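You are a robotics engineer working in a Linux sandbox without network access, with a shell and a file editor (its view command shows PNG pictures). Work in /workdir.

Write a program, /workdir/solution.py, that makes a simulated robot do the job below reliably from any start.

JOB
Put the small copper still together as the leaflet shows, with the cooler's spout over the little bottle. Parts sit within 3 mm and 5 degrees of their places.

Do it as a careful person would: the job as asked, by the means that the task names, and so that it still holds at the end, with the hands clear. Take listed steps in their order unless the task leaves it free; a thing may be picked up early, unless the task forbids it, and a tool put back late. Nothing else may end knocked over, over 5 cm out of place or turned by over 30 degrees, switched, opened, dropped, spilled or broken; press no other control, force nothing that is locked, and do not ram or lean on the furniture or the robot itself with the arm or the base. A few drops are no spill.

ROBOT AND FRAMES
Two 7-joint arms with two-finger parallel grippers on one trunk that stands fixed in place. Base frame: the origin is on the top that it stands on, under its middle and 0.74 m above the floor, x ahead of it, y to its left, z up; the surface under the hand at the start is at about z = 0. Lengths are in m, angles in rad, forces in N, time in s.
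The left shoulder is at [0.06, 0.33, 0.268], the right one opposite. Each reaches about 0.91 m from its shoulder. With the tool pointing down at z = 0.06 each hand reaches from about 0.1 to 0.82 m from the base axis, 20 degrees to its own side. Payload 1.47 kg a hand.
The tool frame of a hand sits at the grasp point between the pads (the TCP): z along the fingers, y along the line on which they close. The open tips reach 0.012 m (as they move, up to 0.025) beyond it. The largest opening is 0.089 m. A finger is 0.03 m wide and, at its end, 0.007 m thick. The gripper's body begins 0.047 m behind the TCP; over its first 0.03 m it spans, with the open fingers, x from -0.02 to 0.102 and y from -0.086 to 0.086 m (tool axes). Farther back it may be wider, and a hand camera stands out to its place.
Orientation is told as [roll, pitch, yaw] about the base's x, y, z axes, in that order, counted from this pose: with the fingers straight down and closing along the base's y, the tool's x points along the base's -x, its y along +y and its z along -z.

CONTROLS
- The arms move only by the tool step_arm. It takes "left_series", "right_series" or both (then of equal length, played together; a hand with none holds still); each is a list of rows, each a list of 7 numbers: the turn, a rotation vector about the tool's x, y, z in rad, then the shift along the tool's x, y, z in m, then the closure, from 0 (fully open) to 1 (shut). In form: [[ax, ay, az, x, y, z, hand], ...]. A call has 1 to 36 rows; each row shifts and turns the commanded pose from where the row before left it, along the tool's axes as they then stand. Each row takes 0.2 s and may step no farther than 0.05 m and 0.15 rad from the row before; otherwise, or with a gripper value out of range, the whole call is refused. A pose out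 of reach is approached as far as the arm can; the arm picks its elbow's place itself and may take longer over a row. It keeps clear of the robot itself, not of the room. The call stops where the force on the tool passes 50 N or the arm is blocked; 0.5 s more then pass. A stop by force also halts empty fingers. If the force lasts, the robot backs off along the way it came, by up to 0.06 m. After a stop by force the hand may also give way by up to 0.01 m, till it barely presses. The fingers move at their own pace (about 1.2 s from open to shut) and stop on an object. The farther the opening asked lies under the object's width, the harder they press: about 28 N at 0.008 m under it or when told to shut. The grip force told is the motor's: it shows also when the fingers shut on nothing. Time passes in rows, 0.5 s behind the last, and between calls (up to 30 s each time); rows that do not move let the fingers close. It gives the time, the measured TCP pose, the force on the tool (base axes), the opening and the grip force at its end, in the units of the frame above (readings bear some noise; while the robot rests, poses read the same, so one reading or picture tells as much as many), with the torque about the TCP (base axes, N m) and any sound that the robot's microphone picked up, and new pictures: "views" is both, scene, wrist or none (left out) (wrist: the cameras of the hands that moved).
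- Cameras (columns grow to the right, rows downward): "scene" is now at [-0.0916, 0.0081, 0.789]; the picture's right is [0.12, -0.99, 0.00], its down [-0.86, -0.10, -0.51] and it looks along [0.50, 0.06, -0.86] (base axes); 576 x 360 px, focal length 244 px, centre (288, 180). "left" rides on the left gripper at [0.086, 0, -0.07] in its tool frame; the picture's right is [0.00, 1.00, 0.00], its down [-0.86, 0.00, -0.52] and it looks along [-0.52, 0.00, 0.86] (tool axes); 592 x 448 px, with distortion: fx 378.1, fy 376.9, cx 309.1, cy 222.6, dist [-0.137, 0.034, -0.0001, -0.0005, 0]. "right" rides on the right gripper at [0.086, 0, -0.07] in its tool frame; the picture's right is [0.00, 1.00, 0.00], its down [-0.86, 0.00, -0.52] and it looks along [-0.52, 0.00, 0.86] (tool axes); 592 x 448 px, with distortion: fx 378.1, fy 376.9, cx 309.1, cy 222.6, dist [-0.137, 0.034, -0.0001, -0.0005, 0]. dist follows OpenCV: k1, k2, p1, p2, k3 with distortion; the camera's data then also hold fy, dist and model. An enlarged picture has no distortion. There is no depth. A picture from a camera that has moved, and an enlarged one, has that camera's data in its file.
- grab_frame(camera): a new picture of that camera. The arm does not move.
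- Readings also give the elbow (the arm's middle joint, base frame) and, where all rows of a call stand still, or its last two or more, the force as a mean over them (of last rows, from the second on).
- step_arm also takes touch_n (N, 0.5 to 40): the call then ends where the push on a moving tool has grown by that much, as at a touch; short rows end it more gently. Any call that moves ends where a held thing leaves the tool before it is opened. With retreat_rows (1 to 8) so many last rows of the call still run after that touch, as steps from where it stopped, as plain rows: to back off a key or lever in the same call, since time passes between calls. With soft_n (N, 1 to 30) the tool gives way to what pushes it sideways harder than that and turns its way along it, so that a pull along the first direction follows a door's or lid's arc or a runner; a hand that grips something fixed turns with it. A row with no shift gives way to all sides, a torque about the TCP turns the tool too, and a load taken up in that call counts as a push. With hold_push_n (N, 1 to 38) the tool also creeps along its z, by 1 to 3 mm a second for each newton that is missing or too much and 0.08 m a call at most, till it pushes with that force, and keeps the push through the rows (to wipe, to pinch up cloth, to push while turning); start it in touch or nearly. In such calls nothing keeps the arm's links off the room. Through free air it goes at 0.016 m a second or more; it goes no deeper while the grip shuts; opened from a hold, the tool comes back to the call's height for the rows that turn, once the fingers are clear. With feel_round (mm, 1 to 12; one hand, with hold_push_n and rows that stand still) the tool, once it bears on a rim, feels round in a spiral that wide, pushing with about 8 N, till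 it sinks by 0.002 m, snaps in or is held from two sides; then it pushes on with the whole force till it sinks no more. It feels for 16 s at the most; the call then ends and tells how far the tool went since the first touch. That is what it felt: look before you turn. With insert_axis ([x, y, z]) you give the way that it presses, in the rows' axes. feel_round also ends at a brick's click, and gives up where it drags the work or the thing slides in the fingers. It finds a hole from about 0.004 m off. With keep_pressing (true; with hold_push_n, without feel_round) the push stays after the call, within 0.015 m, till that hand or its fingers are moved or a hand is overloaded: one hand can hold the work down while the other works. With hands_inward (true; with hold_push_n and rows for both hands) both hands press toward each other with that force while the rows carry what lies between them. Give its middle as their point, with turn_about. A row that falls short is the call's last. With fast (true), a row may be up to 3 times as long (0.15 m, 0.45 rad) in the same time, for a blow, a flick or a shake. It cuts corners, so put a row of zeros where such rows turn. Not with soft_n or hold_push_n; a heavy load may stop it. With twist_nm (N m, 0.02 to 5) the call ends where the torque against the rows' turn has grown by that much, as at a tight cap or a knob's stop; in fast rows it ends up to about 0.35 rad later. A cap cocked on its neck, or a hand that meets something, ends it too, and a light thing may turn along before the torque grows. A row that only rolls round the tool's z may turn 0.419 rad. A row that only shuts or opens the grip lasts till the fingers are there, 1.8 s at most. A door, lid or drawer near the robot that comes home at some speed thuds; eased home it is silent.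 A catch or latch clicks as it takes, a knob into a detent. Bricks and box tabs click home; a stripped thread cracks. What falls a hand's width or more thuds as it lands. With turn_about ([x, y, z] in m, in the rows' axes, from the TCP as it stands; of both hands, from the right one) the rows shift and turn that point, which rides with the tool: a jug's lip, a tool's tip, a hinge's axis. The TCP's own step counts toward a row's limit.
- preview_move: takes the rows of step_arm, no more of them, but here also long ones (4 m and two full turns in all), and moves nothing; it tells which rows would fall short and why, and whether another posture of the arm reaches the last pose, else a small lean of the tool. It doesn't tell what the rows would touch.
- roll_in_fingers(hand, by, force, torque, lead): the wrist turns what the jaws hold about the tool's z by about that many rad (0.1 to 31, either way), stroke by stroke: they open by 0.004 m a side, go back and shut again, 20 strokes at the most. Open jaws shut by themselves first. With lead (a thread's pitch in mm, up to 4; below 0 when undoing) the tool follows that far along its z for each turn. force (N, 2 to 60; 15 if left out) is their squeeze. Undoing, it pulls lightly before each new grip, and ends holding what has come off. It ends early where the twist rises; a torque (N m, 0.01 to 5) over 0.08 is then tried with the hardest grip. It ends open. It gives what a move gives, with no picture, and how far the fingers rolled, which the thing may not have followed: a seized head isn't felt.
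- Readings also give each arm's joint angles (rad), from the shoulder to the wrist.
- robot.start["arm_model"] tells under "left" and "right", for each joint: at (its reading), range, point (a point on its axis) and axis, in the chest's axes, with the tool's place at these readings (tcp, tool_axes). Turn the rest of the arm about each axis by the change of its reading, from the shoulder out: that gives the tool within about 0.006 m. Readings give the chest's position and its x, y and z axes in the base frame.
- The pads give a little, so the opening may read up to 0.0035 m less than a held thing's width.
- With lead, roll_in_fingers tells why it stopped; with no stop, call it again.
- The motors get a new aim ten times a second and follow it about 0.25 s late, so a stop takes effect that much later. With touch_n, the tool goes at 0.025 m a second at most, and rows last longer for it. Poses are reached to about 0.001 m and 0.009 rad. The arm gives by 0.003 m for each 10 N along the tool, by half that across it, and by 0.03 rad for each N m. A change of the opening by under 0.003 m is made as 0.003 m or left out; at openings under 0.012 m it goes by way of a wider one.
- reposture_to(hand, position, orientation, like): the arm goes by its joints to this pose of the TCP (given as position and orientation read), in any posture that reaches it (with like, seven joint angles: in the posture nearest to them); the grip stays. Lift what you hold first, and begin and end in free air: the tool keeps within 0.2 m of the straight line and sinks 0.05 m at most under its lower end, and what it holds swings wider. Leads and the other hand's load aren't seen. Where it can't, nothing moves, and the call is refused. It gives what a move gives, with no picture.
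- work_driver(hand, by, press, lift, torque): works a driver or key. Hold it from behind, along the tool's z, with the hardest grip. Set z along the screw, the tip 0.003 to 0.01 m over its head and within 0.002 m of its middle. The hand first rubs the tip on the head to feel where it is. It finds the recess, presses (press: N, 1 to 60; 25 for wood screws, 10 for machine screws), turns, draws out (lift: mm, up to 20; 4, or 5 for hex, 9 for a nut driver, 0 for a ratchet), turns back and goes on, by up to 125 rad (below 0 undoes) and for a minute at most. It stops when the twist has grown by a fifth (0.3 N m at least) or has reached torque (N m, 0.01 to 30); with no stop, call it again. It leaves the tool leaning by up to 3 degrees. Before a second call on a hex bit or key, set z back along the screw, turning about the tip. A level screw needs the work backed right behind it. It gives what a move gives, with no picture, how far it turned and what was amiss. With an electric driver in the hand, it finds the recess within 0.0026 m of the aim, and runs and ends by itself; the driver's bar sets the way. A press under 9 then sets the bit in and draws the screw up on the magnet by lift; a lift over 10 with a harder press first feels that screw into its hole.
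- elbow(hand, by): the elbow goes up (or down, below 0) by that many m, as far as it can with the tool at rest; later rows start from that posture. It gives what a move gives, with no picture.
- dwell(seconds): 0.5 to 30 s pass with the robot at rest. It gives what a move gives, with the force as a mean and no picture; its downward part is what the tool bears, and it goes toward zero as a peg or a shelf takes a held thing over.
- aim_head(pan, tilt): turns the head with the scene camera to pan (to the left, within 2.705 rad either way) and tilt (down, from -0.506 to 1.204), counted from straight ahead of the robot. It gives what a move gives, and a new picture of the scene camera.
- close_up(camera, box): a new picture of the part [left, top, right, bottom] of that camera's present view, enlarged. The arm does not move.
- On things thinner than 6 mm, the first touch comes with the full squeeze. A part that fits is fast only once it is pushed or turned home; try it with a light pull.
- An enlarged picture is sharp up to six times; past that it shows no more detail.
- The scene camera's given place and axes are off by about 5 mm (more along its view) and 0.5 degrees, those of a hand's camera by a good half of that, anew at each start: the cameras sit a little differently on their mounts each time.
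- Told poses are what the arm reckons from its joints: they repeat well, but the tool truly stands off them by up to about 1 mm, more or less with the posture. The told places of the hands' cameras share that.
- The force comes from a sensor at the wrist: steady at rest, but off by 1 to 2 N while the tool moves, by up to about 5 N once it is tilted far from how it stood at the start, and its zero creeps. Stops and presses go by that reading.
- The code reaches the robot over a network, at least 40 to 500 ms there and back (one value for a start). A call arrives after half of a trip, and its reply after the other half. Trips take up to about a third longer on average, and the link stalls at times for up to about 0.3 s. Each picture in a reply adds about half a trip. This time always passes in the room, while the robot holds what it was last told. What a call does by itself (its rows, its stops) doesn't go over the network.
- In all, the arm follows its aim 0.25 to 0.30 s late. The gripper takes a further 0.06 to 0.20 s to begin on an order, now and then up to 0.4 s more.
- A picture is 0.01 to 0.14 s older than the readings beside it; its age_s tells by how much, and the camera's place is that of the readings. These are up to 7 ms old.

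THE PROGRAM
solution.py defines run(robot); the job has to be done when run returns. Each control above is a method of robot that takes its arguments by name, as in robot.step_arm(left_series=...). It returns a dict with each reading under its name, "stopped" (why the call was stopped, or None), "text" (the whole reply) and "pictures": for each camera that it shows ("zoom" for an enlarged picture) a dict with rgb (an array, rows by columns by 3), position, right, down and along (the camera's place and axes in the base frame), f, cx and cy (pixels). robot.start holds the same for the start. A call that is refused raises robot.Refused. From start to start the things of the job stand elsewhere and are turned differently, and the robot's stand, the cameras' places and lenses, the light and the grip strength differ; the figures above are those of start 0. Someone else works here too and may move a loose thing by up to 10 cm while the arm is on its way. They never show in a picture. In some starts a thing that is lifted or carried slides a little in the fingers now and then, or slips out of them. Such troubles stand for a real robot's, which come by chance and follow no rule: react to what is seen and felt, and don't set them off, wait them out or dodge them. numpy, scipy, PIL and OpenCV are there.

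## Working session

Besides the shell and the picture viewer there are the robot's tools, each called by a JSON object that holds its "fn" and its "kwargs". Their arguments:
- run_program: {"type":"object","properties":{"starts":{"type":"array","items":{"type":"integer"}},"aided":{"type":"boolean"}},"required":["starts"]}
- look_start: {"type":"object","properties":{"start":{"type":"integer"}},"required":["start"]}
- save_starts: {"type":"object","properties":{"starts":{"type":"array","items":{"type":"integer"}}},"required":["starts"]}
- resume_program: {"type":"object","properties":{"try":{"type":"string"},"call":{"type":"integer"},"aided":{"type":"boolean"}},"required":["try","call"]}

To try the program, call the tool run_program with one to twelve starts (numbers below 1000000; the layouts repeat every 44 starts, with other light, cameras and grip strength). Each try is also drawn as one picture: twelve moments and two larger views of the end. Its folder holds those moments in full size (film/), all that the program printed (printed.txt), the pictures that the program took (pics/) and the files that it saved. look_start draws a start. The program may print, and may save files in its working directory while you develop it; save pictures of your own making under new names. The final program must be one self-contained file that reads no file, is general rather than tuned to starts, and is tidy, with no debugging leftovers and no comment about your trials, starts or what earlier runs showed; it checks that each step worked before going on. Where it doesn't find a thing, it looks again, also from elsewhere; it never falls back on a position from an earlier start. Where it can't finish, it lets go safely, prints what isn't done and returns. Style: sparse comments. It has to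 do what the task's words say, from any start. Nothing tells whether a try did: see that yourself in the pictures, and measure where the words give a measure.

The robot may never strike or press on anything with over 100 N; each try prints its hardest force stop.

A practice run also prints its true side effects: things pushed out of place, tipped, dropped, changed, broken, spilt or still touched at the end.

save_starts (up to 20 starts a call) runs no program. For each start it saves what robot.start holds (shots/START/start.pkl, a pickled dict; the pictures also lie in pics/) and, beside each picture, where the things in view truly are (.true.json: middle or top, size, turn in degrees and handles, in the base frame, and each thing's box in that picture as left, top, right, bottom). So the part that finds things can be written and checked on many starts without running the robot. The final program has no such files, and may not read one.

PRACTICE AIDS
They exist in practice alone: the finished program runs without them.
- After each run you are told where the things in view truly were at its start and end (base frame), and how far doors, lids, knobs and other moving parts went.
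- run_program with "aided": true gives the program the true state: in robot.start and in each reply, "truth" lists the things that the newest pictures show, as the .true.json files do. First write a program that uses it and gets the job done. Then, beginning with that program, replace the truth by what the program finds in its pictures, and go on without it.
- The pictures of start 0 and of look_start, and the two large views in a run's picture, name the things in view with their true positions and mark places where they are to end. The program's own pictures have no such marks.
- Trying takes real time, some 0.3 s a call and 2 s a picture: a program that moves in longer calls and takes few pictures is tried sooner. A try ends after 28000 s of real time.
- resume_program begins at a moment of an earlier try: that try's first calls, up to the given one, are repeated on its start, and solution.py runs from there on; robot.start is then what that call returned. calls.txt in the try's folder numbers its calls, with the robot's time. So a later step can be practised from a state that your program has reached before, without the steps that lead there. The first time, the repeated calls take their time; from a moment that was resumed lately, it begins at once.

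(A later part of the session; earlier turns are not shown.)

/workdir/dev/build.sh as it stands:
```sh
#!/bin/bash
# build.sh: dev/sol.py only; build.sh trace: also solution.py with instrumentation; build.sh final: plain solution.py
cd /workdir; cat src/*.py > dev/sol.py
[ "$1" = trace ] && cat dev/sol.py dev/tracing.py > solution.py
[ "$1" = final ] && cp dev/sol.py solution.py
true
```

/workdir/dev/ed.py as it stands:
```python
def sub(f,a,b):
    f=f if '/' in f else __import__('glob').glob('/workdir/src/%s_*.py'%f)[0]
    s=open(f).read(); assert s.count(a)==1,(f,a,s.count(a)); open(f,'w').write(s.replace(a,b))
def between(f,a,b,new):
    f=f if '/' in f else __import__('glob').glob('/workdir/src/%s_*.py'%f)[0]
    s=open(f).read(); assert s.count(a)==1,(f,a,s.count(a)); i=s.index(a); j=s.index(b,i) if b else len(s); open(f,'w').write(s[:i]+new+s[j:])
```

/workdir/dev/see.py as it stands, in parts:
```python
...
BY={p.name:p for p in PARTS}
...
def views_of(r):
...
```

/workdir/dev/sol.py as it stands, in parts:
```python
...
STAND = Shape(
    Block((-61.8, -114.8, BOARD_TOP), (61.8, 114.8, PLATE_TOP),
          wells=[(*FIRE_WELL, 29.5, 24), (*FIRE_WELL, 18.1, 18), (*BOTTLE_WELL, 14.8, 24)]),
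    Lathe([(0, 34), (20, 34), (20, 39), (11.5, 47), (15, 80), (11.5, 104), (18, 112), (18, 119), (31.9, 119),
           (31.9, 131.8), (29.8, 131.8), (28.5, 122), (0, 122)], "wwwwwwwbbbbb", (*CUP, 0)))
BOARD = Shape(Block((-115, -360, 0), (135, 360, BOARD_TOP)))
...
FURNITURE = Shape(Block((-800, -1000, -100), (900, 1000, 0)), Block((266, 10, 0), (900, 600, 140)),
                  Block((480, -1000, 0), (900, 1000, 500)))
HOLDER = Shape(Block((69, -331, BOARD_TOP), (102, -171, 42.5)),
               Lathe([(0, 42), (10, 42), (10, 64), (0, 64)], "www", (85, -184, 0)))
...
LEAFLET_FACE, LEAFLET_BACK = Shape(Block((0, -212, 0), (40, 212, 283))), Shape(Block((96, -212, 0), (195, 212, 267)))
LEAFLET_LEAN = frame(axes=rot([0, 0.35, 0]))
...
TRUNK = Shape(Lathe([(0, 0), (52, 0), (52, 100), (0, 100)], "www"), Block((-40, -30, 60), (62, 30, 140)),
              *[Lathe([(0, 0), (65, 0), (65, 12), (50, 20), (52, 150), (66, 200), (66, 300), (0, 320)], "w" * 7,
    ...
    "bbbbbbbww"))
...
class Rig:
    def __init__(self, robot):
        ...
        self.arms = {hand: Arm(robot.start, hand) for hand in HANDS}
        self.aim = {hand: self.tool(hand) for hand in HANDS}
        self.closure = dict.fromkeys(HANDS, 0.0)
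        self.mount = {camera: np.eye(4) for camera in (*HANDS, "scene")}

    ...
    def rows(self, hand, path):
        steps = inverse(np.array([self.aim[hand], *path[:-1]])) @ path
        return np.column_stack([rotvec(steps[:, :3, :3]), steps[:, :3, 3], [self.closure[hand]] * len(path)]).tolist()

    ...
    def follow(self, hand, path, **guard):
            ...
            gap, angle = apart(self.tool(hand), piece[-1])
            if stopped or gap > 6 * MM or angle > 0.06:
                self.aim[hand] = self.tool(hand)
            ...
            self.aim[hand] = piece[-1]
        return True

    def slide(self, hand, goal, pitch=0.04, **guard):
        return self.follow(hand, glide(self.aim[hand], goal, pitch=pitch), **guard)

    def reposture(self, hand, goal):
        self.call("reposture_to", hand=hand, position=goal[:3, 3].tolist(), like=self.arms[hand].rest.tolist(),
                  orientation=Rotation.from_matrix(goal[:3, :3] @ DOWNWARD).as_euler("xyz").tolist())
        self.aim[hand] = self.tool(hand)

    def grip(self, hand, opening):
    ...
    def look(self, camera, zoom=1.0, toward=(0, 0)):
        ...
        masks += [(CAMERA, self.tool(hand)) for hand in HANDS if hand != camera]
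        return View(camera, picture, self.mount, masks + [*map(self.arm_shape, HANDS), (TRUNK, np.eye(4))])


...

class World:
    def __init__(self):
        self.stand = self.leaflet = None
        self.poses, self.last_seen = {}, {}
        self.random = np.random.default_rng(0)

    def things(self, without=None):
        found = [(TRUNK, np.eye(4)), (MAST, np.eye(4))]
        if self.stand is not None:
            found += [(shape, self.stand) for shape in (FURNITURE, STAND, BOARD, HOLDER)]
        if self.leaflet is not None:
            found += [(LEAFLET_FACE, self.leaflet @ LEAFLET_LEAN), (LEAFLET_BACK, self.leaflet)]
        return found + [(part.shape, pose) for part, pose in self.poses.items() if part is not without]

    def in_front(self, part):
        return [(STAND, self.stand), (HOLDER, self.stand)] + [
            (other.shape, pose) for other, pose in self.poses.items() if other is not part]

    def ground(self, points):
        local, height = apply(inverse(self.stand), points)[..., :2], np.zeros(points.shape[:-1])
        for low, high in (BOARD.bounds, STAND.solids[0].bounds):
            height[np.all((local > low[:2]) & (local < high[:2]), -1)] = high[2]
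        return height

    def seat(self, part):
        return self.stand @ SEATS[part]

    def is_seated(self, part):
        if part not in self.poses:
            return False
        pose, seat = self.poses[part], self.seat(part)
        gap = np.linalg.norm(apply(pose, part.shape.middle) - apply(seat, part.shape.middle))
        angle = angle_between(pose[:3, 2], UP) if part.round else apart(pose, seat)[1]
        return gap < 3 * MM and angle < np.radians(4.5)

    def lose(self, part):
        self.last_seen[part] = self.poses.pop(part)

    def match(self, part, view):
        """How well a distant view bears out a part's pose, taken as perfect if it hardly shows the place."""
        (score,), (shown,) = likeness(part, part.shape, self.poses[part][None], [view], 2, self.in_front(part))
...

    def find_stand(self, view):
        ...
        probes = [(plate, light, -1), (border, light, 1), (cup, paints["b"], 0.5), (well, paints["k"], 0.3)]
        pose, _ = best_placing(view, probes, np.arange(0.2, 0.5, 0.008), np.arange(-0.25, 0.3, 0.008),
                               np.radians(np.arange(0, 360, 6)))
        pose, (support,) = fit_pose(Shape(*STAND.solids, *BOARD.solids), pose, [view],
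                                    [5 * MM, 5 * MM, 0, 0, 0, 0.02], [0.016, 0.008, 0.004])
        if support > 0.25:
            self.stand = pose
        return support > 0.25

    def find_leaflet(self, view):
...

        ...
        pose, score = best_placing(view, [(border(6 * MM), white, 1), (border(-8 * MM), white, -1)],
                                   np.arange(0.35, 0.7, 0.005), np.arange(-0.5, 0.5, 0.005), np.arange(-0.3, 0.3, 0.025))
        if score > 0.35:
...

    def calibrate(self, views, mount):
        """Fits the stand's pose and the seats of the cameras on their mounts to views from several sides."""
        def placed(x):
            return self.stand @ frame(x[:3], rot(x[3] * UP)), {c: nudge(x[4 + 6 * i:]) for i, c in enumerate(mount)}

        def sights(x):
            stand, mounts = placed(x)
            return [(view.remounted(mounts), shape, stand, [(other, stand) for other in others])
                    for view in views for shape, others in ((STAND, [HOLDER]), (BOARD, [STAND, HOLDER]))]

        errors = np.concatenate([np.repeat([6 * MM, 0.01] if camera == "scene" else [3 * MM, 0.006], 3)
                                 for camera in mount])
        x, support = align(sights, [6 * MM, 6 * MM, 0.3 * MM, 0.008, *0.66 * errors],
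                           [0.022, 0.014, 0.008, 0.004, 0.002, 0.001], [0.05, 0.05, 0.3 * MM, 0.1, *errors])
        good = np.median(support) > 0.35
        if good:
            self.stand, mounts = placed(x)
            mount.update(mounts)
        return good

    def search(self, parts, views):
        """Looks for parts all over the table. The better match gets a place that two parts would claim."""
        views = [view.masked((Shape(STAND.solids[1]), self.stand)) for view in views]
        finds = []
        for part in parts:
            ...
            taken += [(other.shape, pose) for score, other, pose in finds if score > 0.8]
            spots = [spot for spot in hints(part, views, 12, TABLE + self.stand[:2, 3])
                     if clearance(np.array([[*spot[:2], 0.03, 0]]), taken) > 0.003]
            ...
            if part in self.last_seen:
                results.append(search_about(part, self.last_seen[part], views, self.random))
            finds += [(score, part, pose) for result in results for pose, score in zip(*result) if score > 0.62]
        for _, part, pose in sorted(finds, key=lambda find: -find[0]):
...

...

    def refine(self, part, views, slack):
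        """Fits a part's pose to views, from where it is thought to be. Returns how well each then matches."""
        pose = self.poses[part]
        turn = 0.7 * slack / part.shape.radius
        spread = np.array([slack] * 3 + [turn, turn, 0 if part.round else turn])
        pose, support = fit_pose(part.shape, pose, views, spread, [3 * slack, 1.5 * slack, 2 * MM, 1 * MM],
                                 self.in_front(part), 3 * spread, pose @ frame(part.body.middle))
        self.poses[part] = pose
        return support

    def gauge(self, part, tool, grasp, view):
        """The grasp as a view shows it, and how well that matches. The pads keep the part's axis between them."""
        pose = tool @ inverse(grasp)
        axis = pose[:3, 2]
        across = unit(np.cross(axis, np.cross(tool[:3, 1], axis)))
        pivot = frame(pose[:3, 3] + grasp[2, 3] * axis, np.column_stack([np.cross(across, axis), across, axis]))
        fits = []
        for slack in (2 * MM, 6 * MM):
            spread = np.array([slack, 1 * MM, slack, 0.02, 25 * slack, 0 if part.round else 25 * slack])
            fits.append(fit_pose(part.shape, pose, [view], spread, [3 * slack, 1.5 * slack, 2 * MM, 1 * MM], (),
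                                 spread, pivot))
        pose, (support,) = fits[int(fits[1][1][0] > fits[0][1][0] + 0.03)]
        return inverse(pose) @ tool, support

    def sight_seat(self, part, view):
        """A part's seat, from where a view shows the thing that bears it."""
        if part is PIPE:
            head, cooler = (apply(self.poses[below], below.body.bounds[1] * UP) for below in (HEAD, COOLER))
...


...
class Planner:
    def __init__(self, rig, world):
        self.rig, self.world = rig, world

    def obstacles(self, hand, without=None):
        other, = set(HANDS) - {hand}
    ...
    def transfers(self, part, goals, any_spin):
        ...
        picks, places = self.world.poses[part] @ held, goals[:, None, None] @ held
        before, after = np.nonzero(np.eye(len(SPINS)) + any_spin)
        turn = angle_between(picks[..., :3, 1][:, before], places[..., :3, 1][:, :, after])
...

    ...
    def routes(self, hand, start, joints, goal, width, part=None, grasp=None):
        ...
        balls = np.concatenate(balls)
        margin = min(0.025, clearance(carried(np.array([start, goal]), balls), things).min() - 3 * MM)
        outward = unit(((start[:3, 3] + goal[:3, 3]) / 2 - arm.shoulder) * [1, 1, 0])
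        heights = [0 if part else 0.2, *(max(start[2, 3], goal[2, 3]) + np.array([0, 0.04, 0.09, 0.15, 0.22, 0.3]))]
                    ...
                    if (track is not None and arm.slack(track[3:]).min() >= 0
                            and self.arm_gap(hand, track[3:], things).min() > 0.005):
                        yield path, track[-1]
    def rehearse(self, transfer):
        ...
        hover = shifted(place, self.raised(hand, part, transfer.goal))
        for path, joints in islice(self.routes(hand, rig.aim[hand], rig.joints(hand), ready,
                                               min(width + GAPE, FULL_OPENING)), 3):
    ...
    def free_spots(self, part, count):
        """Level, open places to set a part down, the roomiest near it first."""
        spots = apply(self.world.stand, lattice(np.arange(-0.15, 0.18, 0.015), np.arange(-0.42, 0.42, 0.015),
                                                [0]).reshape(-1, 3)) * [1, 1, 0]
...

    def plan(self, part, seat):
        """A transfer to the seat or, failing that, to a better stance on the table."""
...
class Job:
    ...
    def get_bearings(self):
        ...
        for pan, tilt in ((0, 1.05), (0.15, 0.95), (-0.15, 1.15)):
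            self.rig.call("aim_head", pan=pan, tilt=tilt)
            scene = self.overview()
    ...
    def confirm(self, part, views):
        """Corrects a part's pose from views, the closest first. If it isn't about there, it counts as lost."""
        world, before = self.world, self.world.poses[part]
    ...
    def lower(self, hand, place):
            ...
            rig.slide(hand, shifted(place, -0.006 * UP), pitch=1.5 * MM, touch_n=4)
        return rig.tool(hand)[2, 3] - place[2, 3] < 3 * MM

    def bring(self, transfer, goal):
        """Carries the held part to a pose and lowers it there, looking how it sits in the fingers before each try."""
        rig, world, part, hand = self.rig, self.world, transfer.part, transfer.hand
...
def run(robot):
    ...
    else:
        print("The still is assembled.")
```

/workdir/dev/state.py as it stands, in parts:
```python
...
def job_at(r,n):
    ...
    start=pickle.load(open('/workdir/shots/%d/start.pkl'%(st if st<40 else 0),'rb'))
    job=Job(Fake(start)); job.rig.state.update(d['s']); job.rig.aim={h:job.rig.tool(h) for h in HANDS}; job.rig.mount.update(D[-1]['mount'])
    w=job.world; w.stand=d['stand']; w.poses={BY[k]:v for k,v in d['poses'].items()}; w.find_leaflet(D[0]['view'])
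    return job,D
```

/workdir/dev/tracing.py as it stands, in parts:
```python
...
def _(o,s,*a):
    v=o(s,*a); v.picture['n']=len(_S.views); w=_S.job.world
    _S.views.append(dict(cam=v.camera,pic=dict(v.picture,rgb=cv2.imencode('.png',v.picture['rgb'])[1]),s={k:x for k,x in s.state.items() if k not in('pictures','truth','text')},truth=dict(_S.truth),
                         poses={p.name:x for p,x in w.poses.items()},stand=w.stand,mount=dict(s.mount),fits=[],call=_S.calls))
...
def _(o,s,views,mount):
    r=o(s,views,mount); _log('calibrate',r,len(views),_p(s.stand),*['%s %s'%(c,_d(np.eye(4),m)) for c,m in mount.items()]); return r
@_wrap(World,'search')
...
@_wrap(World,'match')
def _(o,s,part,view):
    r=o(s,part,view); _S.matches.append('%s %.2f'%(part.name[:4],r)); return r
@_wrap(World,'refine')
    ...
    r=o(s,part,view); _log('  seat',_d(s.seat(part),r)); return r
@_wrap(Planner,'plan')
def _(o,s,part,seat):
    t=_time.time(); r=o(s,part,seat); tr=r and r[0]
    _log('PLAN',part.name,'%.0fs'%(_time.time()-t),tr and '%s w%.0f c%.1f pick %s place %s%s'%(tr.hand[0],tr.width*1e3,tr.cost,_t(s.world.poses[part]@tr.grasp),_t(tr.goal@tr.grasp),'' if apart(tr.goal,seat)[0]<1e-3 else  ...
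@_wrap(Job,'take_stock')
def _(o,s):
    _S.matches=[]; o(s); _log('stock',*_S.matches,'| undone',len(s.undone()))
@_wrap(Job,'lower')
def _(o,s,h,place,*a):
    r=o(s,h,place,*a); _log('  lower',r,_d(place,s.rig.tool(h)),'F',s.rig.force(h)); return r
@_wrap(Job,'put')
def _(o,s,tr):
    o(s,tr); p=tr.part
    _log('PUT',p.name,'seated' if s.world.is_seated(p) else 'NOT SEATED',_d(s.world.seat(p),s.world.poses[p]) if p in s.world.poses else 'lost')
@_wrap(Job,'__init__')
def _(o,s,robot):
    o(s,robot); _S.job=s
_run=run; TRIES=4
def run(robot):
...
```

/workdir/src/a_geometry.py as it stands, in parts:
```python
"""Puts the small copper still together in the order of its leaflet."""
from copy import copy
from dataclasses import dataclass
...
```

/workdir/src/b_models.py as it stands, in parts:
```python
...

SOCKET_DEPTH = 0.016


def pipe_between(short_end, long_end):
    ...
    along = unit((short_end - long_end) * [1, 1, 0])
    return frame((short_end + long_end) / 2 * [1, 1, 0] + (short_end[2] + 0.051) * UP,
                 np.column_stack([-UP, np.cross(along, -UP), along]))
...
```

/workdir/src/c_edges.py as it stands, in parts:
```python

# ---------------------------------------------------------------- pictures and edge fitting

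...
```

```bash
cd /workdir/dev && cat > /tmp/e.py <<'E'
import sys; sys.path.insert(0,'/workdir/dev')
from ed import *
# ---- rig: always move from the measured pose
sub('f','        self.aim = {hand: self.tool(hand) for hand in HANDS}\n','')
sub('f','[self.aim[hand], *path[:-1]]','[self.tool(hand), *path[:-1]]')
between('f','            if stopped or gap > 6 * MM','        return True\n\n    def slide','''            if stopped or gap > 0.012 or angle > 0.06:
                return False
''')
sub('f','glide(self.aim[hand], goal, pitch=pitch), **guard)\n','''glide(self.tool(hand), goal, pitch=pitch), **guard)

    def sink(self, hand, start, depth):
        """Lowers the tool gently along the plumb line from a pose, and tells whether it touched something."""
        return not self.follow(hand, glide(start, shifted(start, -depth * UP), pitch=1.5 * MM), touch_n=4)
''')
sub('f','''.as_euler("xyz").tolist())
        self.aim[hand] = self.tool(hand)
''','''.as_euler("xyz").tolist())
''')
# ---- world
between('g','class World:','    def lose(self','''class World:
    def __init__(self):
        self.board = self.stand = self.leaflet = None
        self.poses, self.last_seen = {}, {}
        self.random = np.random.default_rng(0)

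    def things(self, without=None):
        found = list(ROBOT)
        if self.board is not None:
            found += [(STAND, self.stand)] + [(shape, self.board) for shape in (FURNITURE, BOARD, HOLDER)]
        if self.leaflet is not None:
            found += [(LEAFLET_FACE, self.leaflet @ LEAFLET_LEAN), (LEAFLET_BACK, self.leaflet)]
        return found + [(part.shape, pose) for part, pose in self.poses.items() if part is not without]

    def in_front(self, part):
        return [(STAND, self.stand), (HOLDER, self.board)] + [
            (other.shape, pose) for other, pose in self.poses.items() if other is not part]

    def ground(self, points):
        height = np.zeros(points.shape[:-1])
        for (low, high), pose in ((BOARD.bounds, self.board), (STAND.solids[0].bounds, self.stand)):
            local = apply(inverse(pose), points)[..., :2]
            height[np.all((local > low[:2]) & (local < high[:2]), -1)] = high[2]
        return height

    def seat(self, part):
        return self.stand @ SEATS[part]

    def misfit(self, part):
        """How far a part is from its seat, as a share of what is allowed."""
        if part not in self.poses:
            return np.inf
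        pose, seat = self.poses[part], self.seat(part)
        gap = np.linalg.norm(apply(pose, part.shape.middle) - apply(seat, part.shape.middle))
        angle = angle_between(pose[:3, 2], UP) if part.round else apart(pose, seat)[1]
        return max(gap / ALLOWED_GAP, angle / ALLOWED_ANGLE)

    def is_covered(self, part):
        """Whether the next part of the stack sits on this one."""
        return any(below is part and self.misfit(above) < 2 for above, below in BENEATH.items())

    def in_the_way(self, part):
        """The part that must be moved first so that this one can be lifted and lowered onto its seat."""
        rises = np.outer(np.arange(0.004, 0.06, 0.008), UP)
        swept = carried(np.concatenate([shifted(pose, rises) for pose in (self.poses[part], self.seat(part))]),
                        part.shape.balls)
        for other in reversed(PARTS):
            if other is not part and other in self.poses and (
                    PARTS.index(other) > PARTS.index(part) or self.misfit(other) > 2):
                if clearance(swept, [(other.shape, self.poses[other])]).min() < -1 * MM:
                    return self.in_the_way(other) or other if self.misfit(other) < 2 else other
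        return None

''')
sub('g','''        pose, _ = best_placing(view, probes, np.arange(0.2, 0.5, 0.008), np.arange(-0.25, 0.3, 0.008),
                               np.radians(np.arange(0, 360, 6)))
        pose, (support,) = fit_pose(Shape(*STAND.solids, *BOARD.solids), pose, [view],
                                    [5 * MM, 5 * MM, 0, 0, 0, 0.02], [0.016, 0.008, 0.004])
        if support > 0.25:
            self.stand = pose
        return support > 0.25
''','''        if self.board is None:
            shape, yaws = Shape(*STAND.solids, *BOARD.solids), np.arange(0, 2 * np.pi, 0.1)
        else:
            shape, yaws = STAND, heading(self.stand[:3, 0]) + np.arange(-1, 1, 0.05)
        pose, _ = best_placing(view, probes, np.arange(0.18, 0.5, 0.008), np.arange(-0.25, 0.3, 0.008), yaws)
        pose, (support,) = fit_pose(shape, pose, [view], [5 * MM, 5 * MM, 0, 0, 0, 0.02], [0.016, 0.008, 0.004])
        if support > 0.25:
            self.stand, self.board = pose, pose if self.board is None else self.board
        return support > 0.25

    def stand_is_there(self, view):
        pose, (support,) = fit_pose(STAND, self.stand, [view], [2 * MM, 2 * MM, 0, 0, 0, 0.01], [6 * MM, 3 * MM],
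                                    self.in_front(None)[1:])
        return support > 0.2 and np.all(np.less(apart(pose, self.stand), (2.5 * MM, 0.025)))
''')
sub('g','''np.arange(0.35, 0.7, 0.005), np.arange(-0.5, 0.5, 0.005), np.arange(-0.3, 0.3, 0.025))''','''np.arange(0.3, 0.7, 0.005), np.arange(-0.5, 0.5, 0.005), np.arange(-0.5, 0.5, 0.025))''')
between('g','    def calibrate(self','    def search(self','''    def calibrate(self, views, mount):
        """Fits the poses of stand and board, and the seats of the cameras on their mounts, to views from all round."""
        def placed(x):
            stand, board = (pose @ frame([*x[i:i + 2], x[6]], rot(x[i + 2] * UP))
                            for i, pose in ((0, self.stand), (3, self.board)))
            return stand, board, {camera: mount[camera] @ nudge(x[7 + 6 * i:]) for i, camera in enumerate(mount)}

        def sights(x):
            stand, board, mounts = placed(x)
            others = [(STAND, stand), *self.in_front(None)[1:]]
            return [(view.remounted(mounts), shape, pose, others[skip:])
                    for view in views for shape, pose, skip in ((STAND, stand, 1), (BOARD, board, 0))]

        errors = np.concatenate([np.repeat([6 * MM, 0.01] if camera == "scene" else [3 * MM, 0.006], 3)
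                                 for camera in mount])
        x, support = align(sights, [*(6 * MM, 6 * MM, 0.008) * 2, 0.3 * MM, *0.66 * errors],
                           [0.022, 0.014, 0.008, 0.004, 0.002, 0.001], [*(0.05, 0.05, 0.1) * 2, 0.3 * MM, *errors])
        good = min(np.median(support[::2]), np.median(support[1::2])) > 0.3
        if good:
            self.stand, self.board, mounts = placed(x)
            mount.update(mounts)
        return good

''')
sub('g','TABLE + self.stand[:2, 3]','TABLE + self.board[:2, 3]')
sub('g','''                results.append(search_about(part, self.last_seen[part], views, self.random))
''','''                results += [search_about(part, pose, views, self.random)
                            for pose in (self.last_seen[part], self.seat(part))]
''')
between('g','    def refine(self','    def gauge','''    def refine(self, part, views, slack):
        """Fits a part's pose to views, from where it is thought to be. Returns how well each then matches."""
        pose, others = self.poses[part], self.in_front(part)
        turn = 0.7 * slack / part.shape.radius
        spread = np.array([slack] * 3 + [turn, turn, 0 if part.round else turn])
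        reaches = [3 * slack, 1.5 * slack, 2 * MM, 1 * MM]
        pose, support = fit_pose(part.shape, pose, views, spread, reaches, others, 3 * spread,
                                 pose @ frame(part.body.middle))
        level = self.levelled(part, pose)
        if level is not None:
            spread = np.array([slack, slack, 0, 0, 0, spread[5]])
            level, backing = fit_pose(part.shape, level, views, spread, reaches[1:], others, 3 * spread)
            if backing.mean() > support.mean() - 0.06:
                pose, support = level, backing
        self.poses[part] = pose
        return support

    def levelled(self, part, pose):
        """The pose set square on the seat or the ground, if that is about how it stands. Pictures tell depth poorly."""
        seat = self.seat(part)
        floor = seat[2, 3] if apart(pose, seat)[0] < 8 * MM else self.ground(pose[None, :3, 3])[0]
        up = pose[:3, :3] @ seat[2, :3]
        if angle_between(up, UP) < 0.07 and -6 * MM < pose[2, 3] - floor < 4 * MM:
            return frame([*pose[:2, 3], floor], swing(up, UP) @ pose[:3, :3])
        return None

''')
between('g','    def sight_seat',None,'''    def sight_seat(self, part, view, lenience):
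        """Where to aim a part, from where a view shows the thing that bears it.

        With a lenience under 1 the aim stays nearer to the true seat, so that play doesn't add up along the stack.
        """
        if part is PIPE:
            ends = [apply(self.poses[below], below.body.bounds[1] * UP) * lenience
                    + self.seat(below)[:3, 3] * (1 - lenience) for below in (HEAD, COOLER)]
            return pipe_between(np.array([*ends[0][:2], self.seat(PIPE)[2, 3] - SHORT_LEG]), ends[1])
        shape, pose, nominal = STAND, self.stand, self.stand
        if part in (BOILER, COLUMN, HEAD):
            below = BENEATH[part]
            shape, pose, nominal = below.shape, self.poses[below], self.seat(below)
        spread = np.array([1.5, 1.5, 0.4, 0, 0, 0]) * MM
        fitted, (support,) = fit_pose(shape, pose, [view], spread, [4 * MM, 2 * MM, 1 * MM],
                                      [thing for thing in self.in_front(part) if thing[0] is not shape], spread)
        top = shape.bounds[1] * UP
        offset = apply(fitted if support > 0.3 else pose, top) - apply(nominal, top)
        return shifted(self.seat(part), offset * [1, 1, 0] * (1 if shape is STAND else lenience))
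''')
sub('b','SOCKET_DEPTH = 0.016\n','SOCKET_DEPTH, SHORT_LEG = 0.016, 0.051\nALLOWED_GAP, ALLOWED_ANGLE = 3 * MM, np.radians(5)\n')
sub('b','(short_end[2] + 0.051)','(short_end[2] + SHORT_LEG)')
sub('b','850)))\n','850)))\nROBOT = (TRUNK, np.eye(4)), (MAST, np.eye(4))\n')
sub('f','[*map(self.arm_shape, HANDS), (TRUNK, np.eye(4))]','[*map(self.arm_shape, HANDS), ROBOT[0]]')
# ---- planner
sub('h','        self.rig, self.world = rig, world\n','''        self.rig, self.world = rig, world
        self.setbacks = {part: [] for part in PARTS}
''')
sub('h','''        before, after = np.nonzero''','''        for width, pick in self.setbacks[part]:
            alike = np.sum(picks[..., :3, :3] * pick[:3, :3], axis=(-1, -2)) > 2.6
            costs = costs + 0.5 * (widths == width) + alike
        before, after = np.nonzero''')
sub('h','''        margin = min(0.025, clearance(carried(np.array([start, goal]), balls), things).min() - 3 * MM)
''','''        first, last = clearance(carried(np.array([start, goal]), balls), things) - 3 * MM
        margin = min(0.025, first, max(last, -2 * MM))
''')
sub('h','self.arm_gap(hand, track[3:], things).min() > 0.005','self.arm_gap(hand, track[3:], self.world.things(part)[len(ROBOT):]).min() > 0.005')
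sub('h','rig.aim[hand]','rig.tool(hand)')
sub('h','apply(self.world.stand, lattice','apply(self.world.board, lattice')
between('h','    def plan(self',None,'''    def put_aside(self, part, limit=np.inf):
        """A transfer that stands a part in an open place, or the pipe in its holder."""
        if part is PIPE:
            return self.choose(part, (self.world.board @ PIPE_IN_HOLDER)[None], False, limit)
        return self.choose(part, frame(self.free_spots(part, 6)), True, limit)

    def plan(self, part):
        """The next transfer that gets a part to its seat: straight there, or first to a better stance on the table."""
        blocker, seat = self.world.in_the_way(part), self.world.seat(part)[None]
        if blocker:
            return self.put_aside(blocker)
        toppled = self.world.poses[part][2, :3] @ seat[0, 2, :3] < -0.7
        return (self.choose(part, seat, part.round, 5.5) or (part is not PIPE and self.put_aside(part, 7))
                or self.choose(part, seat, part.round) or self.choose(part, self.better_lies(part, toppled), toppled))

    def better_lies(self, part, toppled):
        """Lying poses in open places from which it is easiest to take a part further."""
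        pose, rated = self.world.poses[part], []
        stance = frame(axes=rot([0, np.pi / 2, 0]) if toppled else pose[:3, :3]) @ frame(-part.shape.middle)
        for spot, turn in product(self.free_spots(part, 2), SPINS[::3]):
            lying, = rested(part.shape, shifted(turn @ stance, spot)[None], self.world.ground)
            self.world.poses[part] = lying
            goals = self.world.seat(part)[None] if part is PIPE else frame(spot[None])
            onward = next(self.transfers(part, goals, part is not PIPE), None)
            if onward:
                rated.append((onward.cost, lying))
        self.world.poses[part] = pose
        return np.array([lying for cost, lying in rated if cost < min(cost for cost, _ in rated) + 1])
''')
E
python3 /tmp/e.py; cat > /workdir/src/i_job.py <<'E'


# ---------------------------------------------------------------- the job

PARKING = {hand: frame((0.28, 0.55 * side, 0.4), upright_tool(1.5 * side)) for hand, side in HANDS.items()}
TRIES = 10
SEARCH_ORDER = (BOTTLE, DRUM, BOILER, COLUMN, COOLER, HEAD, BURNER, PIPE)

# Rounds of looks for the left hand, mirrored for the right one: x and y looked at, distance and yaw.
TOURS = ([(0.3, 0.3, 0.52, 1.57), (0.33, 0, 0.46, 3.0), (0.33, 0, 0.46, 1.57), (0.33, 0, 0.46, 0)],
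         [(0.46, 0.3, 0.42, 2.8), (0.25, 0.35, 0.42, 0.3), (0.2, 0.08, 0.42, 1.0)],
         [(0.5, 0.08, 0.4, 1.3), (0.3, 0.42, 0.4, 3.6), (0.16, 0.15, 0.4, 0)])


class Job:
    def __init__(self, robot):
        self.rig, self.world = Rig(robot), World()
        self.planner = Planner(self.rig, self.world)
        self.scene = None
        self.tries = dict.fromkeys(PARTS, 0)

    def travel(self, hand, goal, part=None, grasp=None):
        rig = self.rig
        for path, _ in islice(self.planner.routes(hand, rig.tool(hand), rig.joints(hand), goal, rig.width(hand),
                                                  part, grasp), 4):
            if rig.allows(hand, path):
                return rig.follow(hand, path)
        return False

    def park(self, hand):
        rig, goal = self.rig, PARKING[hand]
        if apart(rig.tool(hand), goal)[0] > 0.02 and not self.travel(hand, goal):
            rig.slide(hand, shifted(rig.tool(hand), max(0.42 - rig.tool(hand)[2, 3], 0.02) * UP), touch_n=8)
            rig.reposture(hand, goal)

    def overview(self):
        for hand in HANDS:
            self.park(hand)
        self.scene = self.rig.look("scene", 244 * 1.8 / self.rig.robot.start["pictures"]["scene"]["f"])
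        return self.scene

    def scene_close_up(self, point, zoom):
        local = apply(inverse(self.scene.pose), point)
        return self.rig.look("scene", zoom, local[:2] / local[2])

    def look_from(self, hand, poses):
        views = [self.rig.look(hand) for pose in poses if self.travel(hand, pose)]
        self.park(hand)
        return views

    def tour(self, looks):
        middle, views = self.world.board[1, 3], []
        for hand, side in HANDS.items():
            views += self.look_from(hand, [looking_at([x, side * y + middle * (1 - y / 0.45), 0.01], distance,
                                                      side * yaw, 0.25) for x, y, distance, yaw in looks])
        return views

    def get_bearings(self):
        """Finds the stand and the leaflet, and calibrates the cameras on the way. Returns the views that it took."""
        world = self.world
        for pan, tilt in ((0, 1.05), (0.15, 0.95), (-0.15, 1.15)):
            self.rig.call("aim_head", pan=pan, tilt=tilt)
            scene = self.overview()
            if world.find_stand(scene):
                world.find_leaflet(scene)
                views = [scene, *self.tour(TOURS[0])]
                if world.calibrate(views, self.rig.mount):
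                    world.find_leaflet(scene)
                    return views
        raise Stuck("the stand can't be found")

    def take_stock(self):
        """Checks that things are where they were, and looks for the parts that are not."""
        world, tours = self.world, TOURS
        if world.stand is not None and world.stand_is_there(self.overview()):
            views = [self.scene]
        else:
            views, tours = self.get_bearings(), ((), *TOURS[1:])
        if PIPE not in (*world.poses, *world.last_seen):
            world.poses[PIPE] = world.board @ PIPE_IN_HOLDER
        for part in reversed(PARTS):
            if part in world.poses and not world.is_covered(part) and world.match(part, self.scene) < 0.6:
                world.lose(part)
        for looks in tours:
            missing = [part for part in SEARCH_ORDER if part not in world.poses]
            if missing:
                views += self.tour(looks)
                world.search(missing, views)

    def holds(self, transfer):
        return abs(self.rig.width(transfer.hand) - transfer.width) < 4 * MM

    def let_go(self, hand, width):
        self.rig.grip(hand, width + GAPE)
        self.rig.slide(hand, backed(self.rig.tool(hand), STANDOFF), touch_n=12)

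    def set_down(self, hand):
        """Lowers whatever the fingers hold till it rests."""
        if self.rig.width(hand) > 2 * MM and self.rig.closure[hand] == 1:
            self.rig.sink(hand, self.rig.tool(hand), self.rig.tool(hand)[2, 3])

    def confirm(self, part, views):
        """Corrects a part's pose from views, the closest first. If it isn't about there, it counts as lost."""
        world, before = self.world, self.world.poses[part]
        support = world.refine(part, views, 2 * MM)
        middle = frame(part.shape.middle)
        gap, angle = apart(before @ middle, world.poses[part] @ middle)
        if support[0] > 0.25 and gap < 6 * MM and angle < 0.15:
            return True
        world.poses[part] = before
        world.lose(part)
        return False

    def take(self, transfer, path):
        rig, part, hand = self.rig, transfer.part, transfer.hand
        rig.grip(hand, transfer.width + GAPE)
        if not (rig.follow(hand, path) and self.confirm(part, [rig.look(hand), self.scene])):
            return False
        pick = self.world.poses[part] @ transfer.grasp
        rig.slide(hand, backed(pick, STANDOFF - 0.01))
        if rig.slide(hand, pick, touch_n=5):
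            rig.grip(hand, 0)
            if self.holds(transfer):
                return True
        self.let_go(hand, transfer.width)
        return False

    def lower(self, hand, place, overshoot):
        """Lowers the held part onto its place. Returns how far above that it came to rest, if it did."""
        rig, above = self.rig, shifted(place, 0.019 * UP)
        if rig.slide(hand, above, touch_n=5) and not rig.sink(hand, above, 0.019 + overshoot):
            return np.inf
        return rig.tool(hand)[2, 3] - place[2, 3]

    def bring(self, transfer, goal):
        """Carries the held part to a pose and lowers it there, looking how it sits in the fingers before each try."""
        rig, world, part, hand = self.rig, self.world, transfer.part, transfer.hand
        onto_seat = apart(goal, world.seat(part))[0] < 1 * MM
        rise = self.planner.raised(hand, part, goal)
        if not self.travel(hand, shifted(goal @ transfer.grasp, rise), part, transfer.grasp):
            return False
        for lenience in (0.4, 1, 1):
            if not self.holds(transfer):
                return False
            view = rig.look(hand)
            grasp, support = world.gauge(part, rig.tool(hand), transfer.grasp, view)
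            if support < 0.22:
                return False
            transfer.grasp = grasp
            if onto_seat:
                seat = world.sight_seat(part, view.masked((part.shape, rig.tool(hand) @ inverse(grasp))), lenience)
                goal = frame(seat[:3, 3], (goal if part.round else seat)[:3, :3])
            place = goal @ grasp
            if not self.planner.has_room(transfer, place):
                return False
            rig.slide(hand, shifted(place, rise))
            if self.lower(hand, place, 0.006 if onto_seat else 0.03) < (3 * MM if onto_seat else 8 * MM):
                return True
            rig.slide(hand, shifted(place, rise))
        return False

    def put(self, transfer):
        """Takes the held part to its goal, or else back, and looks how it stands. Tells whether it got there."""
        rig, world, part, hand = self.rig, self.world, transfer.part, transfer.hand
        origin = world.poses.pop(part)
        rig.slide(hand, shifted(rig.tool(hand), self.planner.raised(hand, part, origin)))
        arrived = self.holds(transfer) and self.bring(transfer, transfer.goal)
        if not (arrived or self.holds(transfer) and self.bring(transfer, origin)):
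            self.set_down(hand)
        world.poses[part] = rig.tool(hand) @ inverse(transfer.grasp)
        self.let_go(hand, transfer.width)
        view = rig.look(hand)
        self.park(hand)
        self.confirm(part, [view, self.scene_close_up(apply(world.poses[part], part.shape.middle), 5)])
        return arrived

    def advance(self, part):
        """Makes one transfer toward seating a part. A grasp that didn't work out is avoided next time."""
        plan = part in self.world.poses and self.planner.plan(part)
        if not plan:
            self.tries[part] += 2
            if part in self.world.poses:
                self.world.lose(part)
            return
        transfer, path = plan
        setbacks = self.planner.setbacks[transfer.part]
        setbacks.append((transfer.width, self.world.poses[transfer.part] @ transfer.grasp))
        if self.take(transfer, path) and self.put(transfer):
            setbacks.clear()

    def inspect(self):
        """Measures the finished still from three sides."""
        middle = apply(self.world.stand, 0.17 * UP)
        views = [self.scene_close_up(middle, 3)]
        for hand, side in HANDS.items():
            views += self.look_from(hand, [looking_at(middle, 0.36, 0.2 * side - (side < 0) * 4 + (side > 0) * 4, -0.15)])
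        for part in PARTS[2:]:
            self.world.refine(part, views, 1.5 * MM)

    def undone(self):
        """The parts not in place. One that is nearly too far off and still on top counts as such for a few tries."""
        misfits = [self.world.misfit(part) for part in PARTS]
        return [part for i, part in enumerate(PARTS)
                if misfits[i] > (0.75 if self.tries[part] < 3 and min(misfits[i + 1:] + [np.inf]) > 2 else 1)]

    def assemble(self):
        while True:
            self.take_stock()
            if not self.undone():
                self.inspect()
            if not self.undone():
                return
            part = self.undone()[0]
            self.tries[part] += 1
            if self.tries[part] > TRIES:
                raise Stuck("the %s won't go into place" % part.name)
            try:
                self.advance(part)
            except self.rig.robot.Refused:
                self.withdraw()

    def withdraw(self):
        """Sets down what the hands hold, and takes them out of the way."""
        for hand in HANDS:
            with suppress(self.rig.robot.Refused):
                if self.rig.closure[hand] == 1:
                    self.set_down(hand)
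                    self.let_go(hand, self.rig.width(hand))
                self.park(hand)


class Stuck(Exception):
    pass


def run(robot):
    job = Job(robot)
    try:
        job.assemble()
        print("The still is assembled.")
    except (Stuck, robot.Refused) as reason:
        print("Stopped: %s. Not in place: %s." % (reason, ", ".join(part.name for part in job.undone())))
    finally:
        job.withdraw()
E
cd /workdir; sed -i 's/^from copy import copy/from contextlib import suppress\nfrom copy import copy/' src/a_geometry.py; bash dev/build.sh; python3 dev/mem.py 2>&1 | tail -5
```

```text
Traceback (most recent call last):
  File "/workdir/dev/mem.py", line 9, in <module>
    for p in (BURNER,HEAD,BOILER): job.planner.plan(p,w.seat(p)); rss('plan '+p.name)
                                   ~~~~~~~~~~~~~~~~^^^^^^^^^^^^^
TypeError: Planner.plan() takes 2 positional arguments but 3 were given
```

```bash
cd /workdir/dev && cat > /tmp/e.py <<'E'
import sys; sys.path.insert(0,'/workdir/dev')
from ed import *
sub('i','0.2 * side - (side < 0) * 4 + (side > 0) * 4, -0.15)','4.4 * side, -0.15)')
sub('i','class Stuck(Exception):\n    pass\n\n\n','')
sub('i','class Job:','class Stuck(Exception):\n    pass\n\n\nclass Job:')
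sub('i','''            views, tours = self.get_bearings(), ((), *TOURS[1:])
''','''            seated = [part for part in PARTS if world.misfit(part) < 2]
            views, tours = self.get_bearings(), ((), *TOURS[1:])
            world.poses.update({part: world.seat(part) for part in seated})
''')
T='/workdir/dev/tracing.py'
sub(T,"""def _(o,s,part,view):
    r=o(s,part,view); _log('  seat'""","""def _(o,s,part,view,*a):
    r=o(s,part,view,*a); _log('  seat'""")
between(T,"@_wrap(Planner,'plan')","@_wrap(Job,'take_stock')","""@_wrap(Planner,'plan')
def _(o,s,part):
    t=_time.time(); r=o(s,part); tr=r and r[0]
    _log('PLAN',part.name,'%.0fs'%(_time.time()-t),tr and '%s w%.0f c%.1f pick %s place %s%s'%(tr.hand[0],tr.width*1e3,tr.cost,_t(s.world.poses[tr.part]@tr.grasp),_t(tr.goal@tr.grasp),'' if apart(tr.goal,s.world.seat(part))[0]<1e-3 else ' STAGING '+tr.part.name)); return r
@_wrap(World,'stand_is_there')
def _(o,s,v):
    r=o(s,v)
    p,sup=fit_pose(STAND,s.stand,[v],[2*MM,2*MM,0,0,0,0.01],[6*MM,3*MM],s.in_front(None)[1:]); _S.matches.append('STAND%s %.2f %.1f'%('' if r else ' MOVED',sup[0],apart(p,s.stand)[0]*1e3)); return r
@_wrap(Job,'inspect')
def _(o,s):
    _log('INSPECT'); o(s); _log('MISFITS',*['%.2f'%s.world.misfit(p) for p in PARTS])
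@_wrap(Job,'travel')
def _(o,s,h,*a):
    r=o(s,h,*a)
    if not r: _log('  TRAVEL FAILED',h,_t(a[0]),s.rig.joints(h))
    return r
""")
sub(T,"r=o(s,h,place,*a); _log('  lower',r,","r=o(s,h,place,*a); _log('  lower %.1f'%(r*1e3),")
between(T,"@_wrap(Job,'put')","@_wrap(Job,'__init__')","""@_wrap(Job,'put')
def _(o,s,tr):
    r=o(s,tr); p=tr.part
    _log('PUT',p.name,r,'misfit %.2f'%s.world.misfit(p),_d(s.world.seat(p),s.world.poses[p]) if p in s.world.poses else 'lost'); return r
""")
sub(T,'_run=run; TRIES=4','_run=run; TRIES=6')
sub(T,"_S.views.append(dict(cam=v.camera,","_S.views.append(dict(cam=v.camera,board=w.board,")
sub(T,"_log('calibrate',r,len(views),_p(s.stand),","_log('calibrate',r,len(views),_p(s.stand),_d(s.stand,s.board),")
sub('/workdir/dev/state.py',"job.rig.aim={h:job.rig.tool(h) for h in HANDS}; ","")
sub('/workdir/dev/state.py',"w.stand=d['stand'];","w.stand=d['stand']; w.board=d.get('board',d['stand']);")
sub('/workdir/dev/mem.py',"plan(p,w.seat(p))","plan(p)")
E
python3 /tmp/e.py; cd ..; bash dev/build.sh trace; python3 dev/mem.py 2>&1 | tail -5; cat > /tmp/t.py <<'E'
import sys; sys.path.insert(0,'dev')
from state import *
for r in ('013:14','013:0','013:38','013:5'):
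    D=views_of(r); out=[]; job,_=job_at(r,9); w=job.world
    V=[d['view'].remounted({c:np.eye(4) for c in D[0]['mount']}) for d in D[:9]]; m=V[0].mount; V=[v.remounted(m) for v in V]
    w0=World(); w0.find_stand(V[0]); print(w0.calibrate(V,m),w0.stand[:3,3]*1e3,w0.board[:3,3]*1e3,D[9]['stand'][:3,3]*1e3,*[(m[c][:3,3]-D[-1]['mount'][c][:3,3])*1e3 for c in m])
    for d in D[9:]:
        if d['cam']=='scene' and d['pic']['f']<500:
            w.poses={BY[k]:v for k,v in d['poses'].items()}
            f=lambda S:fit_pose(STAND,S,[d['view']],[2*MM,2*MM,0,0,0,0.01],[6*MM,3*MM],w.in_front(None)[1:])
            p,s=f(w.stand); out.append('%.2f/%.1f/%.2f'%(s[0],apart(p,w.stand)[0]*1e3,f(shifted(w.stand,[0,.03,0]))[1][0]))
    print(r,*out)
E
python3 /tmp/t.py
```

```text
search 376 201 30.3s
['pipe', 'drum', 'boiler', 'column', 'head', 'bottle', 'burner', 'cooler']
plan burner 376 236 7.8s
plan head 376 236 44.2s
plan boiler 376 236 0.8s
True [305.1  64.7  -0.1] [304.6  64.4  -0.1] [304.8  64.7  -0.1] [-0.3  0.1 -0. ] [ 0.3 -0.1 -0. ] [ 2.1 -2.8  3. ]
013:14 0.62/0.4/0.14 0.61/0.5/0.14 0.63/0.5/0.15 0.63/0.3/0.18 0.63/0.2/0.16 0.63/0.3/0.15 0.63/0.2/0.16 0.63/0.2/0.15 0.64/0.2/0.16 0.64/0.2/0.18 0.66/0.2/0.20 0.65/0.3/0.19
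True [355.   14.5  -0. ] [354.4  14.3  -0. ] [354.7  14.5  -0. ] [-0.5 -0.  -0. ] [ 0.6 -0.6  0.1] [-0.7 -1.1 -0.1]
013:0 0.60/0.3/0.12 0.60/0.3/0.12 0.60/0.3/0.12 0.59/0.1/0.14 0.58/0.2/0.14 0.57/0.2/0.13 0.58/0.2/0.14 0.58/0.3/0.14 0.58/0.2/0.14 0.58/0.2/0.14 0.58/0.4/0.15 0.58/0.4/0.18 0.57/0.4/0.18 0.56/0.4/0.17 0.59/0.4/0.18
True [304.6  15.1   0. ] [304.3  14.7   0. ] [304.5  15.    0. ] [-0.2  0.2  0. ] [ 0.2 -0.2 -0.1] [-1.  -0.8 -0.1]
013:38 0.60/0.2/0.16 0.60/0.2/0.16 0.60/0.3/0.19 0.60/0.2/0.19 0.60/0.3/0.19 0.60/0.3/0.18 0.60/0.3/0.18
True [304.   65.1   0.1] [303.6  65.2   0.1] [303.8  65.2   0.1] [-0.3 -0.1  0. ] [ 0.4 -0.1  0. ] [ 0.1 -0.7 -0.1]
013:5 0.61/0.2/0.15 0.63/0.1/0.18 0.63/0.2/0.20 0.59/0.3/0.18 0.60/0.3/0.18 0.61/0.4/0.18 0.61/0.3/0.18 0.61/0.3/0.18 0.61/0.4/0.18 0.61/0.4/0.18
```

```bash
cd /workdir && sed -i 's/return support > 0.2 and np.all/return support > 0.33 and np.all/' src/g_world.py && bash dev/build.sh trace
```

```text
(no output)
```

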